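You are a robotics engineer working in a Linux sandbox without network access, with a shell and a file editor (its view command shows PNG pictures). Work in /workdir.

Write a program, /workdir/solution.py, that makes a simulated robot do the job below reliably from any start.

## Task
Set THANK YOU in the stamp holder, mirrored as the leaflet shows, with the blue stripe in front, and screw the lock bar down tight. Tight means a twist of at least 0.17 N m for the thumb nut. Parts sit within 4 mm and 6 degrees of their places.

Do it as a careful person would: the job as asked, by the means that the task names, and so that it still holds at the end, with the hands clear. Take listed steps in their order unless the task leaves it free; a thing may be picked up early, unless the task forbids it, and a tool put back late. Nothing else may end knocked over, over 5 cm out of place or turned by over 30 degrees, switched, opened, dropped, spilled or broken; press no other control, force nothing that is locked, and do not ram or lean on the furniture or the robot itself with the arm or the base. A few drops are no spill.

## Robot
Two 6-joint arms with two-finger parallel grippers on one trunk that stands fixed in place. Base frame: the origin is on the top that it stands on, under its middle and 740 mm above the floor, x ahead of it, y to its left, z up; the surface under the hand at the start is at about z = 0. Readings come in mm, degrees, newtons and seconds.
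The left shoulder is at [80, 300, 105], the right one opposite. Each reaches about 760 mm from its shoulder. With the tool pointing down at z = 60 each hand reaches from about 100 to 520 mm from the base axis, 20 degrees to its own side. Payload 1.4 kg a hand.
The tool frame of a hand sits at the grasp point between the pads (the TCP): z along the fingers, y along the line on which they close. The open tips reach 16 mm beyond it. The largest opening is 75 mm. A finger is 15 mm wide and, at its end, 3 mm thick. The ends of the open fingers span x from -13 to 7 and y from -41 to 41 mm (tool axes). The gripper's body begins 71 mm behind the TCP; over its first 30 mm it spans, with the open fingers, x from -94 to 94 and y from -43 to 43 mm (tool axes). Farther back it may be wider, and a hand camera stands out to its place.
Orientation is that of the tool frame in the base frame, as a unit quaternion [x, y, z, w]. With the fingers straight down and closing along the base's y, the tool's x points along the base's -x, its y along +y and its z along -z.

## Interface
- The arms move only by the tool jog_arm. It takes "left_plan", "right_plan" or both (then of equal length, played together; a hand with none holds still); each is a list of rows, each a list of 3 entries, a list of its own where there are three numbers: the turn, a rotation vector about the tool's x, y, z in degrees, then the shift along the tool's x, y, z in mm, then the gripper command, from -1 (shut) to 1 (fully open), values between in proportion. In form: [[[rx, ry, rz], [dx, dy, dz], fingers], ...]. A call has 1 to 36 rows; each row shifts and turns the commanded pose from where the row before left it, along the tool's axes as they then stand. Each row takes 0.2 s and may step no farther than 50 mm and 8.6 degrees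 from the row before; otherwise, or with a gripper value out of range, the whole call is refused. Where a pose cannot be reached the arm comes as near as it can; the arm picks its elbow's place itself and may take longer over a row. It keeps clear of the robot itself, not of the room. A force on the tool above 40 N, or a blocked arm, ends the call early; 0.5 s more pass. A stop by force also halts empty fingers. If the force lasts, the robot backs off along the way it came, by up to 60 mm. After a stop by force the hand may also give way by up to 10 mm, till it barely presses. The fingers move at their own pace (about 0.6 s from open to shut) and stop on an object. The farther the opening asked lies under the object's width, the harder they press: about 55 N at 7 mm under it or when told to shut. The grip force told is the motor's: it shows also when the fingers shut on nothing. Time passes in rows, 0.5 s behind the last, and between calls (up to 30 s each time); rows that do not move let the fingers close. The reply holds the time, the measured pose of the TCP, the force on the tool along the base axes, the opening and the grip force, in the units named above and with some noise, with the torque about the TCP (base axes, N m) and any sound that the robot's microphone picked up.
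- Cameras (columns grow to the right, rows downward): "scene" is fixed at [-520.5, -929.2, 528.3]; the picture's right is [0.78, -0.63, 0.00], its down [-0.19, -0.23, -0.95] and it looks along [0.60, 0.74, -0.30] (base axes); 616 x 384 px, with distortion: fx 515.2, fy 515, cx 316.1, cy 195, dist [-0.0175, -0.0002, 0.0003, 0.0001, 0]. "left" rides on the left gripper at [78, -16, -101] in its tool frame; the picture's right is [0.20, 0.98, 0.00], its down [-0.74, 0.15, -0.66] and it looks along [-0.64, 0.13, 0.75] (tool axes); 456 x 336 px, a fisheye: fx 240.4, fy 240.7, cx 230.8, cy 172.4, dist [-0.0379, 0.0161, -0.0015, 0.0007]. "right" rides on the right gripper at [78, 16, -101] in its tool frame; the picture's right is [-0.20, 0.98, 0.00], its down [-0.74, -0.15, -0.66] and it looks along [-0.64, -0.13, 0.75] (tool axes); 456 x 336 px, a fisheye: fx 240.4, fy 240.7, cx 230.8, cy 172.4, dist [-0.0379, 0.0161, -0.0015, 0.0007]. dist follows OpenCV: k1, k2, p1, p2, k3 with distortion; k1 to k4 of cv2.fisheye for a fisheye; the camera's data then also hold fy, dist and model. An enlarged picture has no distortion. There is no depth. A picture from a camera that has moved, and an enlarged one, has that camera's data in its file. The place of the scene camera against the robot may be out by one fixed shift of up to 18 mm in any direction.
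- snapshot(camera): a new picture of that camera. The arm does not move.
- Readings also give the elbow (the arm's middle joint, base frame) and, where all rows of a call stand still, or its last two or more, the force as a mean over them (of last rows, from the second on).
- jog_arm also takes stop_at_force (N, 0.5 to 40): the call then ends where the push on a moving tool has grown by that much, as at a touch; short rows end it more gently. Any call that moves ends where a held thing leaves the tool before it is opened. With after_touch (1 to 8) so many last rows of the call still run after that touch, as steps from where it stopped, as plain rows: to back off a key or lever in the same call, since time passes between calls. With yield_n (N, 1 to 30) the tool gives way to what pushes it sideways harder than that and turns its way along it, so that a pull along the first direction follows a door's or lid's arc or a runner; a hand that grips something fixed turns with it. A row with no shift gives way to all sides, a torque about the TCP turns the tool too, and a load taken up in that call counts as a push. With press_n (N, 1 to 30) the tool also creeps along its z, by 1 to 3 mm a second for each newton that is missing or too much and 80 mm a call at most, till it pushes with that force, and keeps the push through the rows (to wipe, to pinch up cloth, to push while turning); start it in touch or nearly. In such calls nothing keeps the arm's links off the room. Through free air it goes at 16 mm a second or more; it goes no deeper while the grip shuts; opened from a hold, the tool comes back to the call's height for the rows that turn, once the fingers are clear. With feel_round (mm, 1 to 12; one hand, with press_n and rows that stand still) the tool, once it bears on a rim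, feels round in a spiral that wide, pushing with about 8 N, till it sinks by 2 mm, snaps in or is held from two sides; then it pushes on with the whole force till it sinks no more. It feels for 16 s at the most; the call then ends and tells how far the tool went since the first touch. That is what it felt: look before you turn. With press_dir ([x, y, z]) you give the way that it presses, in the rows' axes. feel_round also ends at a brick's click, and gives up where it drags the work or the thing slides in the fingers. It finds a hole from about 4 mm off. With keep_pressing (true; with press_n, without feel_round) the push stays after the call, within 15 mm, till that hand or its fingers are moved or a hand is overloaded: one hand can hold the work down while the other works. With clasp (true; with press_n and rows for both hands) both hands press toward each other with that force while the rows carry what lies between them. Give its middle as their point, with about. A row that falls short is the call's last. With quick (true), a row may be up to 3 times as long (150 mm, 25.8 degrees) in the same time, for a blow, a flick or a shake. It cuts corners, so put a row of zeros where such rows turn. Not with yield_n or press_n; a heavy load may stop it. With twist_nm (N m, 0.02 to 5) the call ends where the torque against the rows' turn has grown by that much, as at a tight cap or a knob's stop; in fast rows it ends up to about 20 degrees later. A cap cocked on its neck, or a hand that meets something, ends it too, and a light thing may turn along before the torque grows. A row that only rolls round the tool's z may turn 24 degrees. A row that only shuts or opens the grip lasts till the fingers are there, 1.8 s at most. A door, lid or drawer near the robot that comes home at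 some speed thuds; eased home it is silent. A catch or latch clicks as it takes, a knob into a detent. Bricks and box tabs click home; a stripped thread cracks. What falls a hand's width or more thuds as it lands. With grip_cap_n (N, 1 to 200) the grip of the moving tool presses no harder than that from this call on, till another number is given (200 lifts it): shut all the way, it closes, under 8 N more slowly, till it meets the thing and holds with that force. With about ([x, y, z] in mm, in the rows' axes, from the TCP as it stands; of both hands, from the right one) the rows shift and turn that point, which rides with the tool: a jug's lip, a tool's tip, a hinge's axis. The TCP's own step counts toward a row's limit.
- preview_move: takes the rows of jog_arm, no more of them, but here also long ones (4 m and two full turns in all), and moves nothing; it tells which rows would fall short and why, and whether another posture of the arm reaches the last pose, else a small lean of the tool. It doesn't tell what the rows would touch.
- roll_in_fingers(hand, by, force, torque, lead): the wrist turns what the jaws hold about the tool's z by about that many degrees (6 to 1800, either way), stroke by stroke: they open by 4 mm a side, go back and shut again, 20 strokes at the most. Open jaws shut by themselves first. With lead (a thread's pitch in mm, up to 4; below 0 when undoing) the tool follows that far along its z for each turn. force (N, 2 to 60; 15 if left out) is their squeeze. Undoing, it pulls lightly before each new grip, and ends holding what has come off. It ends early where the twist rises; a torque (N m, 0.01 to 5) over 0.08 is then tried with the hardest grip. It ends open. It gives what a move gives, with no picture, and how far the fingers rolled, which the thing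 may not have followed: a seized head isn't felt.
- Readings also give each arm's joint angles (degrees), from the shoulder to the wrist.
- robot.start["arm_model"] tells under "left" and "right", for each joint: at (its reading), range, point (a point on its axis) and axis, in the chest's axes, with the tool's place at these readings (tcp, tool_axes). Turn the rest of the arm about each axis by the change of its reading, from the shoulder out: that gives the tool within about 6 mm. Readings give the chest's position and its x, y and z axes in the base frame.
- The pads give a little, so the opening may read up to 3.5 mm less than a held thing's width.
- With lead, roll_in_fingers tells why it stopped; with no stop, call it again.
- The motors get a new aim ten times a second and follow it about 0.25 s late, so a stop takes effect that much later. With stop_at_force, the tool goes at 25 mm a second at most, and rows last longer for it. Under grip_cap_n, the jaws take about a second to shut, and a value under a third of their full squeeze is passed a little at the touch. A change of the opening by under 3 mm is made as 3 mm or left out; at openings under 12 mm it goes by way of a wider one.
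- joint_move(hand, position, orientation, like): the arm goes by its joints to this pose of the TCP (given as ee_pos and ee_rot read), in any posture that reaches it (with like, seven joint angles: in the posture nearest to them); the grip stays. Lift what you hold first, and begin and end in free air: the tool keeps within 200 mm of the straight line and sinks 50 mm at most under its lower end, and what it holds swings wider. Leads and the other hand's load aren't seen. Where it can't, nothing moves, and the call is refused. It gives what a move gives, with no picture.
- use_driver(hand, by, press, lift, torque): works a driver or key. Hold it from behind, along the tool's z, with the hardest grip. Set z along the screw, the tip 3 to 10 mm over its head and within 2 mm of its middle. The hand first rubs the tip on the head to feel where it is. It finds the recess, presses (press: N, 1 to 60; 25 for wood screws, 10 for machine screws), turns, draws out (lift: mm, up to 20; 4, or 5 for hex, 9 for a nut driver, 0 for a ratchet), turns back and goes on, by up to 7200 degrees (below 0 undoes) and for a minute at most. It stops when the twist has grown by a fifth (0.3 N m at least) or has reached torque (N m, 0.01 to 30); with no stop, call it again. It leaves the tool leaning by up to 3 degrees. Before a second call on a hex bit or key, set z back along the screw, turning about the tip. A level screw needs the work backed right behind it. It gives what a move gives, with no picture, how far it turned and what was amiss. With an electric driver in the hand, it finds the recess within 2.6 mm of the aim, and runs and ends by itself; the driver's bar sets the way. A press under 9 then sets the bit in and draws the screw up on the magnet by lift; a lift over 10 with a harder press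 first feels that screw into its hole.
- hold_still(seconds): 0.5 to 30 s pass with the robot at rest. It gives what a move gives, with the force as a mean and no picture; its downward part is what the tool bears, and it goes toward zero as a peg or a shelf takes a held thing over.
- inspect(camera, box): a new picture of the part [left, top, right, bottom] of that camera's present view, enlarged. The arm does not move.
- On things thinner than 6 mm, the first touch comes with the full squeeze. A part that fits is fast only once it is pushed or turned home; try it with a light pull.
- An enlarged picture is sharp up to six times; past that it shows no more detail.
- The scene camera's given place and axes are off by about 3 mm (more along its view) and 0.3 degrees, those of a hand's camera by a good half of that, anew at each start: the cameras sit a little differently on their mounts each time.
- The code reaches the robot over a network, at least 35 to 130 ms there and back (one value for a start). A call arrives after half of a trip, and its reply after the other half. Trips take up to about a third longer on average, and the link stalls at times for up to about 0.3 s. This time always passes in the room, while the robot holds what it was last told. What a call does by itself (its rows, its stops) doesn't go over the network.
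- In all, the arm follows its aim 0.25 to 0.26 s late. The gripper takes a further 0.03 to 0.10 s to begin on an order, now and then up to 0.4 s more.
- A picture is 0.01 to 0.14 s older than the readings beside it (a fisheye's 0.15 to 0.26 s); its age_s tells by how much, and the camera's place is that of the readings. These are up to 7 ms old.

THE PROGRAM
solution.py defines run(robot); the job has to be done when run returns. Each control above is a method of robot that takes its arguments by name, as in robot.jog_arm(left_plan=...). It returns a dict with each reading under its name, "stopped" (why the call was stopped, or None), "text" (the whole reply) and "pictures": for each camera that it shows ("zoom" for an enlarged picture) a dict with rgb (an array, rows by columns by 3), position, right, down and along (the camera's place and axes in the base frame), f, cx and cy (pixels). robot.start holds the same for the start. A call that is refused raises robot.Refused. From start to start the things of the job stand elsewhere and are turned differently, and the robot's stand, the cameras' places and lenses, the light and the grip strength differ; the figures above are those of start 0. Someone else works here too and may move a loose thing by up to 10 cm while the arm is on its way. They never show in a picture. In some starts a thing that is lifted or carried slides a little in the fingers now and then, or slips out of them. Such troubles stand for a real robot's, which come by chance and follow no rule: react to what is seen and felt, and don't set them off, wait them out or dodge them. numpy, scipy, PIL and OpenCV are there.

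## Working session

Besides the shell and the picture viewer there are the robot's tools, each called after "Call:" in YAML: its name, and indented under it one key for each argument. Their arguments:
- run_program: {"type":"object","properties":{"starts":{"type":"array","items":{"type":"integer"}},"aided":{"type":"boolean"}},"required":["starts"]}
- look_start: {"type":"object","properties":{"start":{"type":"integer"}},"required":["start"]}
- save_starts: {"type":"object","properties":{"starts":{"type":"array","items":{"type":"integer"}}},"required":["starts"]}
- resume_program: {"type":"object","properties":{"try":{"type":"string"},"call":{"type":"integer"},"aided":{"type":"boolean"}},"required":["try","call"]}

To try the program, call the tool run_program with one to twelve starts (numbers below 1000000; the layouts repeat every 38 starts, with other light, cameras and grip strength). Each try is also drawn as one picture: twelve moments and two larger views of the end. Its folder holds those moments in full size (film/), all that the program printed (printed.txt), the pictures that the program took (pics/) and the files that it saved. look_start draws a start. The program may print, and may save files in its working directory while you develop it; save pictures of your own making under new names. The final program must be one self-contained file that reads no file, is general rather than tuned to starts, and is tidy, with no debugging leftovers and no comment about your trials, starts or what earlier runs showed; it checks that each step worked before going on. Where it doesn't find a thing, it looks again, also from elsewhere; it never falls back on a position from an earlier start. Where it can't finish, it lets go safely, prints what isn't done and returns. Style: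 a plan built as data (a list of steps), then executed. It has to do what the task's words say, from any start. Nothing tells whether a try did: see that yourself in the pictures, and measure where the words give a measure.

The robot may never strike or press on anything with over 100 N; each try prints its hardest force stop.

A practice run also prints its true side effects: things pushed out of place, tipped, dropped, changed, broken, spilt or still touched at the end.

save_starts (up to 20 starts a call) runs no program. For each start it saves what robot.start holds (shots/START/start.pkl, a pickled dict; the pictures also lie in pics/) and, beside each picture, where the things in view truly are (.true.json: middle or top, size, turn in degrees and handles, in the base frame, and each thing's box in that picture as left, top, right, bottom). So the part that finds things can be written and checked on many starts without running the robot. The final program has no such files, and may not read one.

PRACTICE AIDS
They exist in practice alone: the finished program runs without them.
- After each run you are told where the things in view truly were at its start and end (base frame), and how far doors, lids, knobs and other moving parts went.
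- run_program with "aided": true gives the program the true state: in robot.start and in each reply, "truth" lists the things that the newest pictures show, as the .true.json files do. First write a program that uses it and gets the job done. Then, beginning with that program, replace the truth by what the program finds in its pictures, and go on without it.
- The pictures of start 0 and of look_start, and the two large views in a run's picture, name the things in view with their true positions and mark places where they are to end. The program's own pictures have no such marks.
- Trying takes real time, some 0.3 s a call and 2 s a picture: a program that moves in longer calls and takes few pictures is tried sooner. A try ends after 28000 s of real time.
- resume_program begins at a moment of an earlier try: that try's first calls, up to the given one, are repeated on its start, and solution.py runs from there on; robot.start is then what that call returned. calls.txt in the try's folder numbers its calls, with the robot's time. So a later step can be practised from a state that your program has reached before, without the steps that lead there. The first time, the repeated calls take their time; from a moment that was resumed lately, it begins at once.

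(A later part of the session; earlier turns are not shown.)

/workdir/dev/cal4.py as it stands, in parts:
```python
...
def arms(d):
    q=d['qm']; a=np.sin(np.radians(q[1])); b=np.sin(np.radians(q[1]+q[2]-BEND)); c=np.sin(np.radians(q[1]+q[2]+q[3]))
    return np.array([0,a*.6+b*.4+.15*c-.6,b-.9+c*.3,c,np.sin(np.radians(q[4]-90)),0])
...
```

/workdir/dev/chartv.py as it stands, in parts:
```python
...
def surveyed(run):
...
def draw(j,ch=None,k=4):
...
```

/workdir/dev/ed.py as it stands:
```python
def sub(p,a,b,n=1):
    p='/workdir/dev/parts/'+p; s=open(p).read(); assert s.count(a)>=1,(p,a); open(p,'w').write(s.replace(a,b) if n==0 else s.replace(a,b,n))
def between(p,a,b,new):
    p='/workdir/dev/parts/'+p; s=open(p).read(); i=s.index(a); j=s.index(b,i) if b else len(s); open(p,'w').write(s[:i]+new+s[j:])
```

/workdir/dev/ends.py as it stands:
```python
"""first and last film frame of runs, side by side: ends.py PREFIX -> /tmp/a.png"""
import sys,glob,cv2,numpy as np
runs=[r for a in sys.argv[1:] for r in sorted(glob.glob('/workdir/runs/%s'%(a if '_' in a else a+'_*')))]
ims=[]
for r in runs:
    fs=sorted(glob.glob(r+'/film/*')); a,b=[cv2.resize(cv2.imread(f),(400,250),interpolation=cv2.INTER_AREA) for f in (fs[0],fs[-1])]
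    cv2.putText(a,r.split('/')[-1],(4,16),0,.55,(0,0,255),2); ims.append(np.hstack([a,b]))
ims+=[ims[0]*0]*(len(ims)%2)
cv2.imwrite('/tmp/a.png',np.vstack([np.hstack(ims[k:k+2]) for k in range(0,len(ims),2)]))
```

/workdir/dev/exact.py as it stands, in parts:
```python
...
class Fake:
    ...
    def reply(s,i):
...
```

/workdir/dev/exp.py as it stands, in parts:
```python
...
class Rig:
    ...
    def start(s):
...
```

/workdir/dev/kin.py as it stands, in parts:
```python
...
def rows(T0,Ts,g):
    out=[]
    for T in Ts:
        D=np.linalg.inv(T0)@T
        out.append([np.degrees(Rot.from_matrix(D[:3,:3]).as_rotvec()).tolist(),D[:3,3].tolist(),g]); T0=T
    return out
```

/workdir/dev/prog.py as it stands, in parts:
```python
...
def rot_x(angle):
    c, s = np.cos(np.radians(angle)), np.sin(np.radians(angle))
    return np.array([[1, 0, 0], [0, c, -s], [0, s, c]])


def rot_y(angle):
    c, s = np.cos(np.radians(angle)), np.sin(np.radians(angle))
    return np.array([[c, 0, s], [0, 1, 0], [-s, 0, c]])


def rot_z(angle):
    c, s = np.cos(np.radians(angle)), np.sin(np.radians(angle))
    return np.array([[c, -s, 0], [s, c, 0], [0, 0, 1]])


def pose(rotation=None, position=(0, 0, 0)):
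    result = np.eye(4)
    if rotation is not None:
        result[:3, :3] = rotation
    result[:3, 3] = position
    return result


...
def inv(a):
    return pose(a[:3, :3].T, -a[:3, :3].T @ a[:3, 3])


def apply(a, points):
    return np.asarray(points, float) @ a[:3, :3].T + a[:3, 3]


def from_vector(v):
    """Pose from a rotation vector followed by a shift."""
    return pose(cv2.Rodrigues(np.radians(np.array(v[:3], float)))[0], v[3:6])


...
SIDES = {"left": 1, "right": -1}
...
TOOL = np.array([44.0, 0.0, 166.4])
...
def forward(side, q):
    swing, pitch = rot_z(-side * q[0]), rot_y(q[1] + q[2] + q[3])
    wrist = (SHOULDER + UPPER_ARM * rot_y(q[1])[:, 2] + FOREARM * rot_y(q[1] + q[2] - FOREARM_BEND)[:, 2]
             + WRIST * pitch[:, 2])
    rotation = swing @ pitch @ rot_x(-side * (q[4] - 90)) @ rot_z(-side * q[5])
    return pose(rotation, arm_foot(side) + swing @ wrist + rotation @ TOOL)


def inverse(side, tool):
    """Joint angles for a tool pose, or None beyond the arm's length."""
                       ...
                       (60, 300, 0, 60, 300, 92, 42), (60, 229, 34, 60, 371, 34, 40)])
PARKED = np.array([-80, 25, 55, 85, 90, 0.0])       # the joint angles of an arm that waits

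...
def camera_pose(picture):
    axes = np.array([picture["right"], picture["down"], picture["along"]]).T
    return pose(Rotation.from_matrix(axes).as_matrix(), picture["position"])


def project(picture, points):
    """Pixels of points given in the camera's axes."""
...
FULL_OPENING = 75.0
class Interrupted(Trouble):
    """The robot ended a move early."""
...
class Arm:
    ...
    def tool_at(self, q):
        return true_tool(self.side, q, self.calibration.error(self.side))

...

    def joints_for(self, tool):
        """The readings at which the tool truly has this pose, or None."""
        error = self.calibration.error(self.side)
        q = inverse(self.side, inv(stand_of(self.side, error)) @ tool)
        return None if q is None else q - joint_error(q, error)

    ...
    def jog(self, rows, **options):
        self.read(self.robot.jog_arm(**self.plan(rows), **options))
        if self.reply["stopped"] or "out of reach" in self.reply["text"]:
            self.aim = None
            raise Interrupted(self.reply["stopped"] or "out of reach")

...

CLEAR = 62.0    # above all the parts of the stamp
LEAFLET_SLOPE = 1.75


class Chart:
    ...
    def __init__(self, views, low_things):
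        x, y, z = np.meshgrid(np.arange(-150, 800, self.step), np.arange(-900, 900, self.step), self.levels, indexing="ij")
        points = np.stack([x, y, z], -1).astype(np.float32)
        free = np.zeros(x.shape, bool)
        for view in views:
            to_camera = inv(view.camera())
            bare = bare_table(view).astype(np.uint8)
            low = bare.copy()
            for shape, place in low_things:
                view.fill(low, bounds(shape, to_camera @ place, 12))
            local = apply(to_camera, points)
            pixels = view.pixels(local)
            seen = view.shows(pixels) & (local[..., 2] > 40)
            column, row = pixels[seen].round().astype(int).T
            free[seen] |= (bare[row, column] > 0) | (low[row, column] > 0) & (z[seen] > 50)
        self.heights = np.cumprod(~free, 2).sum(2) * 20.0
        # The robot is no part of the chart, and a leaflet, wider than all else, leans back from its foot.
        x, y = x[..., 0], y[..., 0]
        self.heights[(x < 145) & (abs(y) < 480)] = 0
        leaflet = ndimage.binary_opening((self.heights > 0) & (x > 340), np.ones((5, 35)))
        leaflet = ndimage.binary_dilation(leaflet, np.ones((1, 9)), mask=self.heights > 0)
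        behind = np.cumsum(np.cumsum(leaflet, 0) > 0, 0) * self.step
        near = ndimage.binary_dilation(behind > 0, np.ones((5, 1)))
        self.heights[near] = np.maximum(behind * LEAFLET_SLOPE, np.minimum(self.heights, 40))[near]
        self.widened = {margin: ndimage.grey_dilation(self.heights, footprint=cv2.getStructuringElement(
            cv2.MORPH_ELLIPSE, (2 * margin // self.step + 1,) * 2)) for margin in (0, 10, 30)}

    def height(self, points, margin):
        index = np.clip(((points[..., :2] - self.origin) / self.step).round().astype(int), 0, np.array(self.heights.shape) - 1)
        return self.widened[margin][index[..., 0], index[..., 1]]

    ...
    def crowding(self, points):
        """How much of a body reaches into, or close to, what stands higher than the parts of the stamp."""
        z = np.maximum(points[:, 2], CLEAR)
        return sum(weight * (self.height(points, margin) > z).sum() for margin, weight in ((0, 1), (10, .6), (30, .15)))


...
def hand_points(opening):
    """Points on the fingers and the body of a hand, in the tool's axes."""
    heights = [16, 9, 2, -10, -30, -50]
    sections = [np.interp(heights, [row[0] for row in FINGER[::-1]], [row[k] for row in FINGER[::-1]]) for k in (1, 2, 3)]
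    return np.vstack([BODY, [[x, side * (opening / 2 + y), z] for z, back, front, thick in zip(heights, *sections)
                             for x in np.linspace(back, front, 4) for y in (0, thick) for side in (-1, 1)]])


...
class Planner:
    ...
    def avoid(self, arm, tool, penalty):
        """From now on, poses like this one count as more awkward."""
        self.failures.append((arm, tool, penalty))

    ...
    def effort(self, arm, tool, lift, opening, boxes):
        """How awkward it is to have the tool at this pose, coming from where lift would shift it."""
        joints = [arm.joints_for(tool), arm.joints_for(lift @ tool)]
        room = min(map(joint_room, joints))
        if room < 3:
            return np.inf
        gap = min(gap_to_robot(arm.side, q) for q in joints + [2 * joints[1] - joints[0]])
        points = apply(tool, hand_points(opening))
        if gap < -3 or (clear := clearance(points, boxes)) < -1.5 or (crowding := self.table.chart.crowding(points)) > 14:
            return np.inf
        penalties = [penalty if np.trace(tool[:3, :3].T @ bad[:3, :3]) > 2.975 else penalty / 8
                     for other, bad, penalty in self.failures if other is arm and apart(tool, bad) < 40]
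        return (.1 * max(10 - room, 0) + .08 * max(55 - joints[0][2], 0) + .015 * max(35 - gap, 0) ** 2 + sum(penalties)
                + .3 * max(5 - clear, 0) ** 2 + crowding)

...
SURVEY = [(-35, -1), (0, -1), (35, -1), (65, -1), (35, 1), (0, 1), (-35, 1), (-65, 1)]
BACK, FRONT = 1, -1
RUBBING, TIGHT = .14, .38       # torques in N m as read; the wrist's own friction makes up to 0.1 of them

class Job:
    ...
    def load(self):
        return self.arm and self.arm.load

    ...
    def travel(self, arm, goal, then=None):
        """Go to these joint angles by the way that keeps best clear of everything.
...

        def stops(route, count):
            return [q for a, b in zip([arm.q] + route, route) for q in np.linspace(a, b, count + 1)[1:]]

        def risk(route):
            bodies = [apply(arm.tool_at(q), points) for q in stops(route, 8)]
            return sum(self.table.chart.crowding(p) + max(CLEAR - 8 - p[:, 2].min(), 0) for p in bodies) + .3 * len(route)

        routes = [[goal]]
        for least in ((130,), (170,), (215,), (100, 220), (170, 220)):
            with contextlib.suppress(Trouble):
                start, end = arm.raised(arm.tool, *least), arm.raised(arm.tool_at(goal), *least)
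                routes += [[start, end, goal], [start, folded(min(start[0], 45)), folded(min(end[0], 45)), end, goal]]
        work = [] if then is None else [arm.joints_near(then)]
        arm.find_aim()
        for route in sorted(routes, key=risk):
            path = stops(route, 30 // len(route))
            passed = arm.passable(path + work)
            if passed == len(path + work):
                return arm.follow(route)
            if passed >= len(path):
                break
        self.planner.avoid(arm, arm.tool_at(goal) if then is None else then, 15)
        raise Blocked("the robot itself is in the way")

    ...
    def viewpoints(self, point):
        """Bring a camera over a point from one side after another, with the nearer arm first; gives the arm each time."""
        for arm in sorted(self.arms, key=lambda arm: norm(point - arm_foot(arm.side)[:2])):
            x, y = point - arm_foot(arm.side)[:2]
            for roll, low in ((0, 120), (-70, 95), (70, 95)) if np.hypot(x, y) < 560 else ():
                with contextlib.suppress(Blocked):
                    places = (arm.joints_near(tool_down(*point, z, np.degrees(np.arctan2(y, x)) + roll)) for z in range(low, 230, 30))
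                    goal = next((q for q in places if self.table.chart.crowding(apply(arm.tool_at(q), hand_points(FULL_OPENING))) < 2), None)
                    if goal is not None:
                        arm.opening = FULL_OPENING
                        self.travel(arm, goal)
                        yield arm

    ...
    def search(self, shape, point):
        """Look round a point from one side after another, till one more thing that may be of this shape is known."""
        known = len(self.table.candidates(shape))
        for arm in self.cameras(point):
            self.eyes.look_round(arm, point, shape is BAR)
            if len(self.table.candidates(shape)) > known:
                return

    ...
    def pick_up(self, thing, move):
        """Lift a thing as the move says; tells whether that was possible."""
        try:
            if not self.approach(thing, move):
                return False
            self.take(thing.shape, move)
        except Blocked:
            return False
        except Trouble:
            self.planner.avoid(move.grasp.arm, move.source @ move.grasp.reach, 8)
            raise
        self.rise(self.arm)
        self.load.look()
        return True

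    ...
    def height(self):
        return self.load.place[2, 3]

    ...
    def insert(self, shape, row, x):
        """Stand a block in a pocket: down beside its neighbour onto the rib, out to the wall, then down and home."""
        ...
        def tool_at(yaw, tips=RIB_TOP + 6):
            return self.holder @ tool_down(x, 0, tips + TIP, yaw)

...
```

View /tmp/b.png

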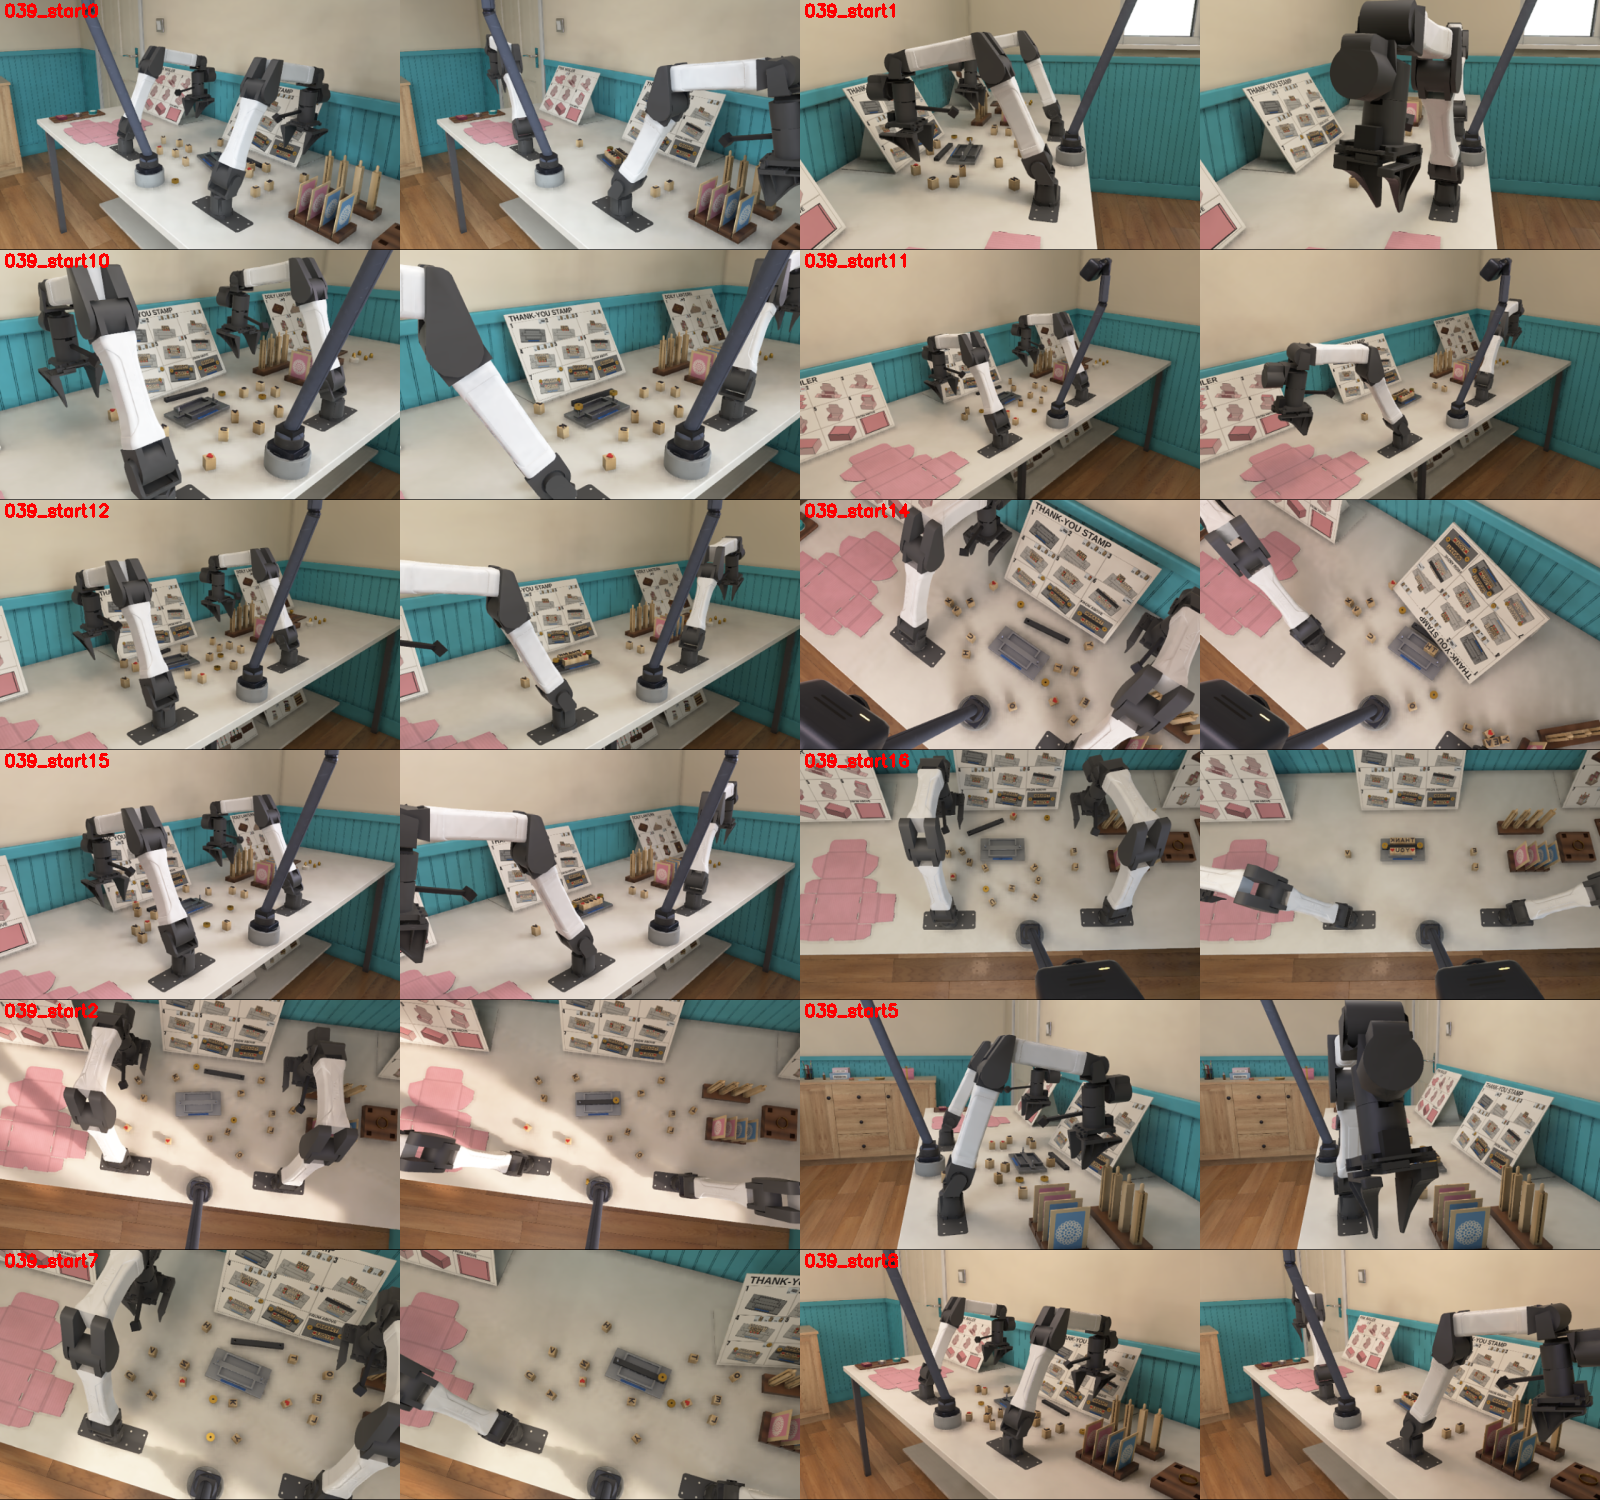

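View /tmp/a.png

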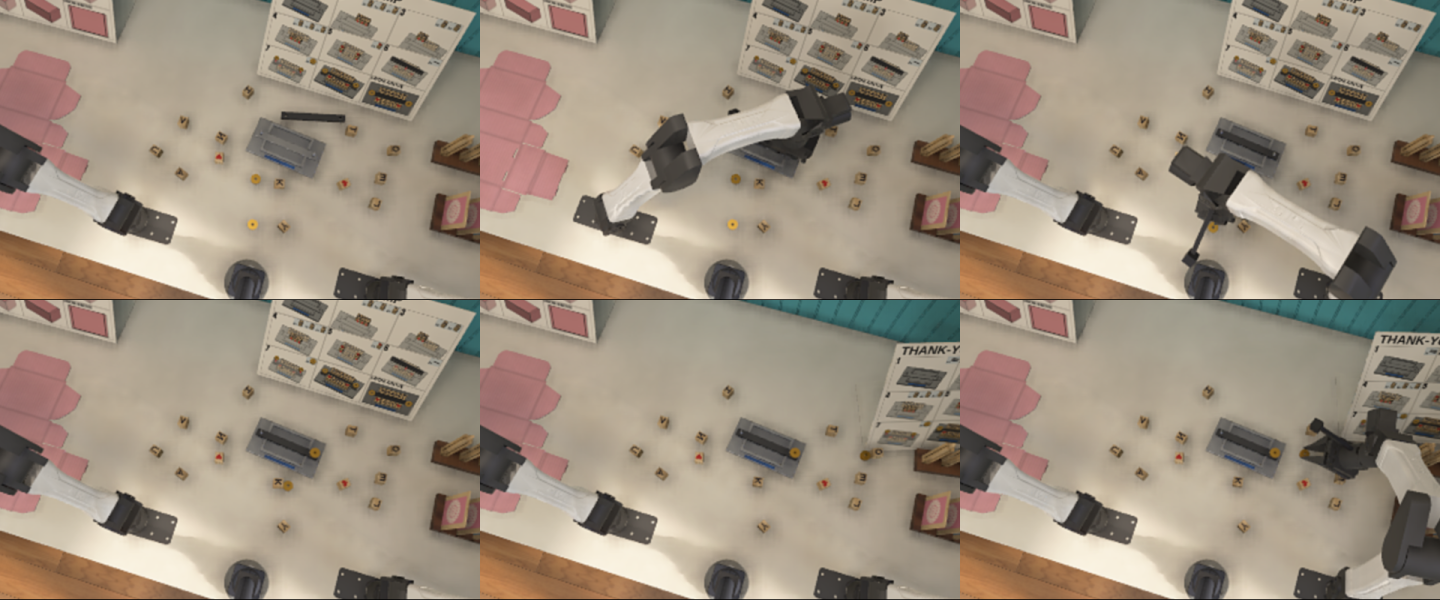

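```bash
cd /workdir && cat > /tmp/t.py <<'E'
import sys,pickle; sys.path.insert(0,'/workdir/dev')
import prog as P, numpy as np, cv2
ims=[]
for n,arm in ((5,'right'),(1,'left'),(16,'left'),(14,'left'),(10,'left'),(8,'right')):
    s=pickle.load(open('shots/%d/start.pkl'%n,'rb')); pic=s['pictures']['scene']; side=P.SIDES[arm]
    q=np.delete(s[arm+'_joint angles'],2); T=P.forward(side,q); wc=P.apply(T,-P.TOOL)
    F=P.rot_z(-side*q[0])@P.rot_y(q[1]+q[2]+q[3])
    C=P.inv(P.camera_pose(pic)); k=4
    px=lambda p:P.project(pic,P.apply(C,np.atleast_2d(p)))
    im=cv2.resize(np.ascontiguousarray(pic['rgb'][...,::-1]),None,fx=k,fy=k,interpolation=cv2.INTER_CUBIC)
    for x,col in ((40,(0,255,0)),(-40,(255,255,0)),(-100,(0,0,255))):
        ring=np.array([wc+F@(x,36*np.cos(t),36*np.sin(t)) for t in np.linspace(0,6.28,30)])
        cv2.polylines(im,[((px(ring)+.5)*k).astype(np.int32)],True,col,1,cv2.LINE_AA)
    for p in px(P.apply(T,P.BODY)): cv2.circle(im,tuple(((p+.5)*k).astype(int).tolist()),1,(0,255,255),-1)
    c=((px(wc)[0]+.5)*k).astype(int); im=cv2.copyMakeBorder(im,300,300,300,300,0); ims.append(im[c[1]+100:c[1]+560,c[0]+70:c[0]+530])
cv2.imwrite('/tmp/a.png',np.vstack([np.hstack(ims[:3]),np.hstack(ims[3:])]))
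E
python /tmp/t.py
```

```text
(no output)
```

View /tmp/a.png

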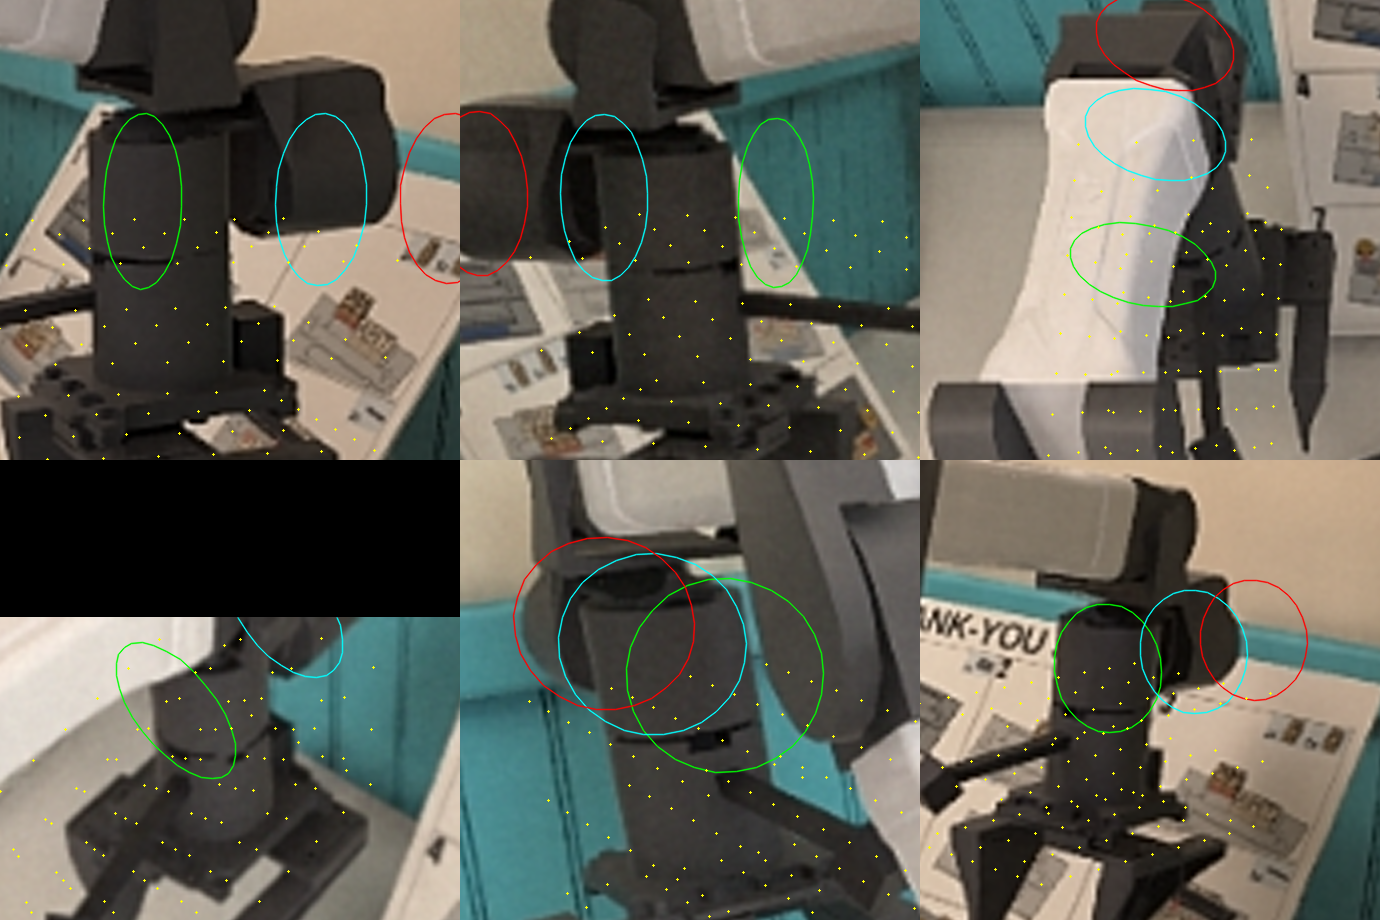

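```bash
cd /workdir && cp dev/prog.py dev/versions/v039.py 2>/dev/null
python - <<'E'
import sys; sys.path.insert(0,'/workdir/dev')
from ed import *
sub('10_geometry.py','''PARKED = np.array(''','''# Points round the wrist and the motor that sticks out ahead of it, in the axes of the wrist's first link.
WRIST_POINTS = np.array([rot_x(angle) @ (x, 0, 36) for x in (35, -10, -55, -95) for angle in range(0, 360, 60)])
PARKED = np.array(''')
sub('60_arm.py','''    def joints_for(self, tool):''','''    def body_at(self, q, points):
        """Where these points of the hand are at these readings, and those of the wrist."""
        tool = self.tool_at(q)
        wrist = pose(rot_z(-self.side * q[0]) @ rot_y(q[1] + q[2] + q[3]), apply(tool, -TOOL))
        return np.vstack([apply(tool, points), apply(wrist, WRIST_POINTS)])

    def joints_for(self, tool):''')
sub('60_arm.py','''        if self.reply["stopped"] or "out of reach" in self.reply["text"]:
            self.aim = None
            raise Interrupted(self.reply["stopped"] or "out of reach")''','''        mishap = re.search(r"out of reach|\\w+ leant on something", self.reply["text"])
        if self.reply["stopped"] or mishap:
            self.aim = None
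            raise Interrupted(self.reply["stopped"] or mishap[0])''')
sub('70_table.py','''CLEAR = 62.0    # above all the parts of the stamp
''','''CLEAR = 62.0    # above all the parts of the stamp
TALLEST = 160   # of the things on the near half of the table
''')
sub('70_table.py','''        self.heights[(x < 145) & (abs(y) < 480)] = 0
''','''        self.heights[(x < 145) & (abs(y) < 480)] = 0
        self.heights[x < 300] = np.minimum(self.heights[x < 300], TALLEST)
''')
sub('75_plan.py','''        points = apply(tool, hand_points(opening))
''','''        points = arm.body_at(joints[0], hand_points(opening))
''')
between('85_job.py','''        def stops(route, count):''','''        routes = [[goal]]''','''        def stops(route, count):
            return [q for a, b in zip([arm.q] + route, route) for q in np.linspace(a, b, count(a, b) + 1)[1:]]

        def risk(route):
            bodies = [arm.body_at(q, points) for q in stops(route, lambda a, b: int(abs((b - a) * LEVERS).max() / 25) + 1)]
            return sum(self.table.chart.crowding(p) + max(CLEAR - 8 - p[:, 2].min(), 0) for p in bodies) + .3 * len(route)

''')
sub('85_job.py','path = stops(route, 30 // len(route))','path = stops(route, lambda a, b: 30 // len(route))')
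sub('85_job.py','''BACK, FRONT = 1, -1
''','''LEVERS = np.array([9, 9, 6, 4, 3, 2.5])     # about how far a degree of each joint moves the hand
BACK, FRONT = 1, -1
''')
sub('85_job.py','self.table.chart.crowding(apply(arm.tool_at(q), hand_points(FULL_OPENING)))','self.table.chart.crowding(arm.body_at(q, hand_points(FULL_OPENING)))')
sub('85_job.py','''        except Blocked:
            return False
        except Trouble:
            self.planner.avoid(move.grasp.arm, move.source @ move.grasp.reach, 8)
            raise
''','''        except Trouble as trouble:
            self.planner.avoid(move.grasp.arm, move.source @ move.grasp.reach, 8)
            if isinstance(trouble, Blocked):
                return False
            raise
''')
E
python dev/build.py; grep -n "routes = \[\[goal" -B12 -A18 dev/parts/85_job.py
cat > dev/routetest.py <<'E'
"""re-plans every travel of logged runs; prints the worst depth into the chart of the logged and the new route"""
import sys,time; sys.path.insert(0,'/workdir/dev')
from chartv import *
import collections
def depth(j,arm,path,pts):
    w=[-999,-999]
    for q in path:
        p=arm.body_at(q,pts); z=np.maximum(p[:,2],P.CLEAR)
        w=[max(w[0],(j.table.chart.height(p,0)-z).max()),max(w[1],(j.table.chart.height(p,30)-z).max())]
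    return np.array(w)
for run in [r.split('/')[-1] for a in sys.argv[1:] for r in sorted(glob.glob('/workdir/runs/%s'%(a if '_' in a else a+'_*')))]:
    j,_,_=surveyed(run); L=j.log; kinds=collections.Counter(); old=collections.Counter(); out=[]; t0=time.time(); n=0
    for i,(name,k,r,_) in enumerate(L):
        if name!='preview_move' or L[i+1][0]!='jog_arm': continue
        side=list(k)[0][:-5]; rows=k[side+'_plan']
        if len(rows)<30: continue
        b=max(m for m in range(i) if L[m][0]=='joint_move'); a=j.arms[side=='right']; T=P.pose(P.Rotation.from_quat(L[b][1]['orientation']).as_matrix(),L[b][1]['position'])
        q0=P.inverse(a.side,T); path=[]
        for row in rows[:30]:
            T=T@P.from_vector(np.r_[row[0],row[1]]); path.append(P.inverse(a.side,T))
        if any(q is None for q in path): continue
        a.q=q0; a.width=40; a.load=None; j.arm=a; got=[]
        a.find_aim=lambda:None; a.passable=lambda p:len(p); a.follow=lambda route,*s:got.append(route); j.rise=lambda arm:None
        j.travel(a,path[-1]); route=got[0]; kinds[len(route)]+=1; n+=1
        new=[q for x,y in zip([q0]+route,route) for q in np.linspace(x,y,20)]; pts=P.hand_points(40)
        ends=depth(j,a,[q0,path[-1]],pts); d0=depth(j,a,path,pts); d1=depth(j,a,new,pts)
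        if max(d0[0],d1[0])>0 or d1[1]>max(ends[1],0)+5: out.append('%d %s %s->%s ends%s old%s new%s n%d'%(i,side[0],a.tool_at(q0)[:3,3].round(),a.tool_at(path[-1])[:3,3].round(),ends.round(),d0.round(),d1.round(),len(route)))
    print(run,dict(kinds),'%.2fs each'%((time.time()-t0)/n)); print(*['   '+o for o in out[:7]],sep='\n',end='\n' if out else '')
E
python dev/routetest.py 039 038_start18 038_start6 038_start26 038_start9
```

```text
51-        """
52-        self.use(arm)
53-        self.rise(arm)
54-        points = self.moving_points(arm)
55-
56-        def stops(route, count):
57-            return [q for a, b in zip([arm.q] + route, route) for q in np.linspace(a, b, count(a, b) + 1)[1:]]
58-
59-        def risk(route):
60-            bodies = [arm.body_at(q, points) for q in stops(route, lambda a, b: int(abs((b - a) * LEVERS).max() / 25) + 1)]
61-            return sum(self.table.chart.crowding(p) + max(CLEAR - 8 - p[:, 2].min(), 0) for p in bodies) + .3 * len(route)
62-
63:        routes = [[goal]]
64-        for least in ((130,), (170,), (215,), (100, 220), (170, 220)):
65-            with contextlib.suppress(Trouble):
66-                start, end = arm.raised(arm.tool, *least), arm.raised(arm.tool_at(goal), *least)
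67-                routes += [[start, end, goal], [start, folded(min(start[0], 45)), folded(min(end[0], 45)), end, goal]]
68-        work = [] if then is None else [arm.joints_near(then)]
69-        arm.find_aim()
70-        for route in sorted(routes, key=risk):
71-            path = stops(route, lambda a, b: 30 // len(route))
72-            passed = arm.passable(path + work)
73-            if passed == len(path + work):
74-                return arm.follow(route)
75-            if passed >= len(path):
76-                break
77-        self.planner.avoid(arm, arm.tool_at(goal) if then is None else then, 15)
78-        raise Blocked("the robot itself is in the way")
79-
80-    def use(self, arm):
81-        """Only one arm works at a time; the other waits folded."""
039_start0 {5: 16, 1: 41, 3: 1} 0.08s each
   110 r [ 120. -673.  204.]->[279. -35. 120.] ends[-44. -44.] old[37. 57.] new[-30. -30.] n5
   122 r [280. -33.  99.]->[ 120. -673.  202.] ends[-22. -22.] old[34. 58.] new[-22. -22.] n5
   143 r [ 118. -674.  204.]->[ 367. -192.   93.] ends[-17. -16.] old[49. 57.] new[-17. -16.] n5
   173 r [287. -78.  83.]->[ 120. -673.  202.] ends[-6. -6.] old[20. 54.] new[-6. -6.] n5
   211 r [ 117. -675.  205.]->[ 331. -160.   94.] ends[-17. -17.] old[33. 54.] new[-17. -17.] n5
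   233 r [182. -21.  82.]->[ 120. -673.  202.] ends[-65. -23.] old[ 7. 53.] new[-30. -23.] n5
   381 r [ 112. -675.  204.]->[ 403. -329.   94.] ends[-17. -17.] old[14. 57.] new[-17. -17.] n5
039_start1 {1: 45, 3: 18, 5: 10} 0.08s each
   122 l [368.  21.  90.]->[118. 673. 199.] ends[-14. -14.] old[2. 6.] new[-8. -5.] n3
   126 r [ 121. -677.  202.]->[367.  20. 120.] ends[-43. -43.] old[52. 52.] new[12. 82.] n5
   138 r [368.  18. 107.]->[ 123. -682.  198.] ends[-30. -30.] old[32. 54.] new[-3. 75.] n5
   143 l [113. 676. 199.]->[463.  18.  78.] ends[-2. -2.] old[2. 2.] new[-2. -2.] n3
   194 l [369.  24.  77.]->[118. 673. 199.] ends[-2. -2.] old[3. 7.] new[-2. -2.] n3
   197 r [ 120. -682.  201.]->[245.  93.  96.] ends[-69. -19.] old[ 7. 49.] new[12. 82.] n5
   251 r [390. -28.  81.]->[ 123. -682.  198.] ends[-4. -4.] old[10. 51.] new[-4. 82.] n5
039_start10 {5: 15, 1: 12, 3: 8} 0.08s each
   113 r [ 113. -690.  201.]->[341. -19. 120.] ends[-43. -43.] old[34. 43.] new[2. 8.] n5
   117 r [335. -17. 123.]->[342. -22.  98.] ends[ 60. 131.] old[ 60. 131.] new[ 60. 131.] n1
   121 r [345. -21. 100.]->[342. -21.  98.] ends[ 57. 128.] old[ 59. 130.] new[ 57. 129.] n1
   125 r [342. -22.  99.]->[ 115. -694.  198.] ends[-23. -23.] old[-22.   8.] new[2. 8.] n5
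   129 l [130. 672. 203.]->[340. -20. 120.] ends[-25. -25.] old[84. 98.] new[-25. -16.] n3
   142 l [343. -18.  96.]->[129. 674. 199.] ends[-20. 134.] old[ 47. 131.] new[  7. 134.] n3
   145 r [ 108. -694.  196.]->[458. -80.  81.] ends[ -5. 122.] old[ 86. 182.] new[  2. 122.] n5
039_start11 {5: 18, 1: 28, 3: 15} 0.08s each
   107 r [ 124. -675.  202.]->[336.  -3. 120.] ends[-44. -44.] old[-1. 47.] new[15. 42.] n5
   119 r [339.  -2.  96.]->[ 125. -677.  198.] ends[-20. -20.] old[ 3. 46.] new[-20.  42.] n5
   124 l [128. 671. 211.]->[336.  -4. 120.] ends[-33. -33.] old[26. 97.] new[-33. -13.] n3
   136 l [336.  -5.  95.]->[128. 671. 206.] ends[-19.  55.] old[ 65. 132.] new[-19.  55.] n3
   140 r [ 122. -677.  201.]->[ 383. -135.   91.] ends[-54. -14.] old[ 3. 43.] new[-20.  42.] n5
   154 r [ 382. -135.   98.]->[357. -43.  97.] ends[-20. -20.] old[-20.  43.] new[-20.  41.] n1
   171 r [359. -44.  81.]->[ 125. -677.  198.] ends[-4. -4.] old[38. 46.] new[14. 62.] n5
039_start12 {3: 26, 1: 18, 5: 14} 0.08s each
   103 l [129. 678. 210.]->[360.  36. 120.] ends[-32. 103.] old[ 87. 103.] new[-32. 103.] n3
   112 l [363.  37.  97.]->[361.  40.  97.] ends[ 56. 132.] old[ 57. 132.] new[ 56. 132.] n3
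   116 l [363.  37.  97.]->[129. 681. 204.] ends[-21. 132.] old[ 22. 129.] new[ 41. 132.] n3
   127 r [361.  37.  93.]->[359.  36.  98.] ends[ 52. 132.] old[-14. 133.] new[ 52. 132.] n3
   131 r [359.  39.  96.]->[436. -86.  93.] ends[-18. 153.] old[ 76. 153.] new[-18. 153.] n5
   144 r [437. -88. 100.]->[373.  -8.  99.] ends[-22. 144.] old[ 64. 143.] new[-22. 144.] n5
   163 l [123. 685. 204.]->[256. 161.  91.] ends[-26. -14.] old[ 6. 16.] new[-26.  -8.] n3
039_start14 {5: 17, 1: 14, 3: 1} 0.08s each
   119 l [131. 663. 211.]->[232.  10. 120.] ends[-33. -33.] old[ 66. 136.] new[-33. -31.] n5
   133 l [230.   6.  97.]->[132. 663. 205.] ends[-21. -21.] old[ 87. 141.] new[-21. -21.] n5
   136 r [ 121. -675.  209.]->[233.  11. 120.] ends[-44. -33.] old[ 7. 41.] new[-12.  58.] n5
   150 r [230.  12.  96.]->[ 121. -677.  203.] ends[-20. -20.] old[27. 36.] new[-12.  58.] n5
   155 l [122. 666. 210.]->[ 259. -122.   91.] ends[-15. -15.] old[139. 142.] new[-15. -15.] n5
   168 l [ 258. -141.   91.]->[132. 663. 205.] ends[-12. -12.] old[143. 146.] new[-12. -12.] n5
   172 r [ 115. -676.  208.]->[ 254. -122.   93.] ends[-16. -16.] old[32. 72.] new[ 8. 59.] n5
039_start15 {1: 30, 3: 17, 5: 10} 0.08s each
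   123 l [344.  10.  92.]->[115. 675. 200.] ends[-16. -16.] old[2. 6.] new[-8. -4.] n3
   142 l [110. 678. 199.]->[370. 154.  90.] ends[-21. -13.] old[ 7. 11.] new[-7. -4.] n3
   230 l [368.  -8.  82.]->[115. 675. 200.] ends[-5. -5.] old[2. 6.] new[-5. -5.] n3
   268 l [108. 678. 200.]->[432. 175.  90.] ends[-22. -13.] old[ 8. 15.] new[-14. -13.] n3
   328 l [370.  52.  79.]->[115. 675. 200.] ends[-2. -2.] old[3. 7.] new[-2. -2.] n3
   474 l [265.  30.  80.]->[115. 675. 200.] ends[-3. -3.] old[ 9. 14.] new[-3. -3.] n3
   510 l [110. 676. 205.]->[322. 228.  91.] ends[-27. -14.] old[5. 9.] new[-9. -5.] n3
039_start16 {1: 37, 3: 7, 5: 1} 0.06s each
   120 r [ 126. -677.  207.]->[340. 102. 120.] ends[-43. -43.] old[44. 74.] new[25. 75.] n3
   132 r [341. 101. 105.]->[ 125. -679.  201.] ends[-26. -26.] old[11. 77.] new[ 15. 100.] n5
   547 l [338.  25.  82.]->[122. 665. 192.] ends[-15.  -6.] old[4. 7.] new[-5. -5.] n3
   550 r [ 118. -679.  199.]->[476. -86.  80.] ends[-43. -23.] old[ 39. 100.] new[ 41. 101.] n3
   581 r [337. 163.  85.]->[ 125. -679.  201.] ends[-8. -8.] old[38. 58.] new[39. 62.] n3
   585 l [116. 668. 198.]->[337.  23.  87.] ends[-10. -10.] old[1. 6.] new[-10.  -7.] n3
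   848 l [336. 165.  78.]->[122. 665. 192.] ends[-2. -2.] old[ 1. 10.] new[-2. -2.] n3
039_start2 {5: 9, 1: 29, 3: 5} 0.07s each
   113 l [128. 664. 203.]->[334.  51. 120.] ends[-25. -25.] old[104. 137.] new[-25. -25.] n5
   125 l [334.  48.  96.]->[127. 668. 199.] ends[-20. -20.] old[127. 147.] new[-20. -20.] n5
   128 r [ 118. -685.  208.]->[334.  52. 120.] ends[-43. -43.] old[52. 52.] new[-25.  88.] n5
   165 r [469. -41. 119.]->[ 121. -684.  201.] ends[-41. -41.] old[36. 73.] new[51. 54.] n3
   168 l [119. 671. 198.]->[491. -46.  87.] ends[-21.  -6.] old[50. 88.] new[-21.  -6.] n5
   349 l [483.  80. 135.]->[127. 668. 199.] ends[-22. -22.] old[ 74. 113.] new[-22. -22.] n5
   352 r [ 121. -684.  201.]->[283. -99.  80.] ends[-44. -24.] old[31. 75.] new[-11.  87.] n5
039_start5 {5: 18, 1: 33, 3: 9} 0.07s each
   115 l [125. 667. 199.]->[346.  13. 120.] ends[-22. -22.] old[ 94. 153.] new[-22. -22.] n5
   128 l [348.  18.  91.]->[126. 668. 194.] ends[-15. -15.] old[136. 196.] new[-15. -15.] n5
   131 r [ 111. -698.  207.]->[346.  12. 120.] ends[-43. -43.] old[-32.  78.] new[-16.  87.] n5
   143 r [346.  14. 104.]->[ 112. -705.  202.] ends[-26. -26.] old[-29.  86.] new[-16.  87.] n5
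   178 l [372. -17.  79.]->[406. 244.  88.] ends[-2. -2.] old[-13.  19.] new[-2. 22.] n3
   191 l [404. 247.  94.]->[367.   9.  94.] ends[-17. -17.] old[-17.  21.] new[-17.  18.] n3
   217 l [423. -13.  87.]->[126. 668. 194.] ends[-10. -10.] old[216. 222.] new[-10. -10.] n5
039_start7 {5: 18, 1: 31, 3: 7} 0.08s each
   116 r [ 118. -679.  201.]->[340.  -4. 120.] ends[-43. -43.] old[ 7. 50.] new[13. 58.] n5
   129 r [341.  -3.  93.]->[ 119. -680.  196.] ends[-17. -17.] old[-5. 46.] new[13. 64.] n5
   171 r [ 110. -681.  201.]->[448. -30. 120.] ends[-43. -43.] old[16. 56.] new[-5. 64.] n5
   216 r [340.  -5.  81.]->[ 119. -680.  196.] ends[-4. -4.] old[22. 50.] new[13. 64.] n5
   230 r [ 114. -681.  201.]->[332. -76.  78.] ends[-2. -2.] old[-2. 52.] new[-2. 65.] n5
   241 r [333. -74.  78.]->[ 119. -680.  196.] ends[-2. -2.] old[-16.  46.] new[-2. 66.] n5
   244 l [123. 671. 198.]->[341.  -4.  78.] ends[-2. -2.] old[0. 7.] new[-2. -2.] n3
039_start8 {5: 16, 1: 37, 3: 1} 0.08s each
   121 r [289. -29.  97.]->[ 115. -675.  202.] ends[-21. -21.] old[39. 60.] new[-21. -21.] n5
   171 r [304. -72.  82.]->[ 115. -675.  202.] ends[-5. -5.] old[36. 58.] new[-5. -5.] n5
   267 r [313. -13.  81.]->[ 115. -675.  202.] ends[-4. -4.] old[38. 58.] new[-4. -4.] n5
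   332 r [264. -44.  81.]->[ 115. -675.  202.] ends[-4. -4.] old[37. 57.] new[-4. -4.] n5
   419 r [206.   5.  84.]->[ 115. -675.  202.] ends[-23.  -6.] old[70. 70.] new[-23.  -6.] n5
   489 r [ 109. -676.  208.]->[289. -27. 123.] ends[-46. -46.] old[37. 57.] new[-30. -30.] n5
   534 r [288. -31.  82.]->[ 115. -675.  202.] ends[-5. -5.] old[38. 58.] new[-5. -5.] n5
038_start18 {3: 9, 1: 37, 5: 13} 0.07s each
   131 r [ 132. -668.  202.]->[313.  67. 120.] ends[-43. -43.] old[45. 47.] new[17. 65.] n5
   143 r [308.  70.  91.]->[ 132. -668.  197.] ends[-15. -15.] old[41. 48.] new[17. 65.] n5
   199 r [ 131. -667.  203.]->[ 335. -104.   90.] ends[-34. -14.] old[-3. 63.] new[-3. 65.] n5
   230 r [335.  27.  79.]->[ 132. -668.  197.] ends[-2. -2.] old[43. 44.] new[17. 65.] n5
   493 r [ 131. -669.  198.]->[ 380. -219.   91.] ends[-35. -14.] old[-3. 64.] new[17. 65.] n5
   506 r [ 376. -217.   95.]->[297.  77.  95.] ends[-18. -18.] old[-18.  42.] new[-18.  40.] n1
   580 r [289.  24.  77.]->[ 132. -668.  197.] ends[-2. -2.] old[42. 43.] new[17. 65.] n5
038_start6 {5: 11, 1: 37, 3: 3} 0.07s each
   120 l [119. 670. 207.]->[257.  49. 120.] ends[-30. -30.] old[ 61. 128.] new[-29. -29.] n5
   133 l [258.  47.  95.]->[118. 673. 202.] ends[-19. -19.] old[ 71. 144.] new[-19. -19.] n5
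   137 r [ 129. -668.  207.]->[257.  50. 120.] ends[-44. -31.] old[34. 41.] new[-29.  36.] n5
   150 r [256.  52.  96.]->[ 130. -668.  202.] ends[-20. -20.] old[78. 81.] new[-14.  36.] n5
   154 l [114. 675. 210.]->[ -11. -126.   89.] ends[-32. -32.] old[128. 137.] new[-29. -29.] n5
   232 l [279.  33.  79.]->[118. 673. 202.] ends[-2. -2.] old[103. 159.] new[-2. -2.] n5
   235 r [ 127. -669.  201.]->[ 296. -122.   92.] ends[-15. -15.] old[32. 94.] new[-9. 36.] n5
038_start26 {1: 38, 5: 8, 3: 3} 0.07s each
   304 l [299.  89.  79.]->[116. 675. 199.] ends[-2. -2.] old[0. 4.] new[-2. -2.] n3
038_start9 {3: 10, 1: 30, 5: 12} 0.08s each
   129 r [  99. -697.  206.]->[267.  20. 120.] ends[-43. -43.] old[45. 77.] new[-20. -13.] n5
   175 r [289. -28.  76.]->[ 100. -701.  202.] ends[-2. -2.] old[24. 96.] new[-2. -2.] n5
   206 l [286.  -1.  84.]->[130. 657. 204.] ends[-8. -8.] old[45. 53.] new[-8. -8.] n3
   209 r [  93. -701.  198.]->[ 231. -119.   89.] ends[-49. -12.] old[-20. -12.] new[-20.  11.] n5
   239 r [294.  10.  77.]->[ 100. -701.  202.] ends[-2. -2.] old[49. 78.] new[-2. -2.] n5
   327 r [  93. -703.  201.]->[ 409. -146.   88.] ends[-51. -11.] old[ 62. 103.] new[-20.  11.] n5
   390 r [251.  20.  77.]->[ 100. -701.  202.] ends[-2. -2.] old[47. 61.] new[-2. -2.] n5
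```

```bash
cd /workdir && cat > dev/charts.py <<'E'
import sys; sys.path.insert(0,'/workdir/dev')
from chartv import *
ims=[]
for r in [r.split('/')[-1] for a in sys.argv[1:] for r in sorted(glob.glob('/workdir/runs/%s'%(a if '_' in a else a+'_*')))]:
    im=draw(surveyed(r)[0],k=3); cv2.putText(im,r,(150,im.shape[0]-8),0,.6,(255,255,255),2); ims.append(im)
ims+=[ims[0]*0]*(-len(ims)%3)
cv2.imwrite('/tmp/a.png',np.vstack([np.hstack(ims[k:k+3]) for k in range(0,len(ims),3)]))
E
python dev/charts.py 039 038_start18 038_start6 038_start26 038_start9; grep -n "def bare_table" -A28 dev/parts/40_find.py
```

```text
194:def bare_table(view):
195-    """The pixels that show nothing but the table."""
196-    log = np.log(view.rgb)
197-    light = cv2.GaussianBlur(log.mean(2), (0, 0), .8)
198-    smooth = (np.hypot(*np.gradient(light)) < .018) & (view.hand == 0) & (light > 3.3)
199-    tint = cv2.GaussianBlur(log[..., ::2] - log[..., 1:2], (0, 0), 1.5)
200-    usual = smooth & (light > np.percentile(light[smooth], 35))
201-    tint -= np.median(tint[usual], 0)
202-    plain = smooth & (abs(tint.sum(2)) < .1) & (abs(np.diff(tint)[..., 0]) < .25) & (light > np.median(light[usual]) - .75)
203-    plain = cv2.morphologyEx(plain.astype(np.uint8), cv2.MORPH_OPEN, np.ones((5, 5), np.uint8))
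204-    _, labels, stats, _ = cv2.connectedComponentsWithStats(plain, connectivity=4)
205-    return (plain > 0) & (stats[labels, cv2.CC_STAT_AREA] > 2000)
206-
207-
208-def spots_in(view, reach, known=()):
209-    """Middles of the small patches of wood or brass colour, the nearest to the camera first, but for the known things."""
210-    below = view.camera()[:2, 3]
211-    plan = Plan(view, below, reach, 15, 2.0)
212-    warm = cv2.morphologyEx(cv2.blur(plan.warmth, (3, 3)), cv2.MORPH_TOPHAT, np.ones((25, 25), np.uint8)) > .2
213-    spots = [points.mean(0) for points in plan.blobs(warm & ~plan.covered_by(known), 200, 5000)]
214-    return sorted((spot for spot in spots if norm(spot - below) < reach), key=lambda spot: norm(spot - below))
215-
216-
217-def standing(camera, shape, sight, z=0.0):
218-    """Where a sighted shape stands if its foot is level and at this height."""
219-    eye, top = camera[:3, 3], apply(camera @ sight.pose, (0, 0, shape.high[2]))
220-    x, y, _ = eye + (top - eye) * (z + shape.high[2] - eye[2]) / (top[2] - eye[2])
221-    return flat(x, y, yaw_of(camera @ sight.pose), z)
```

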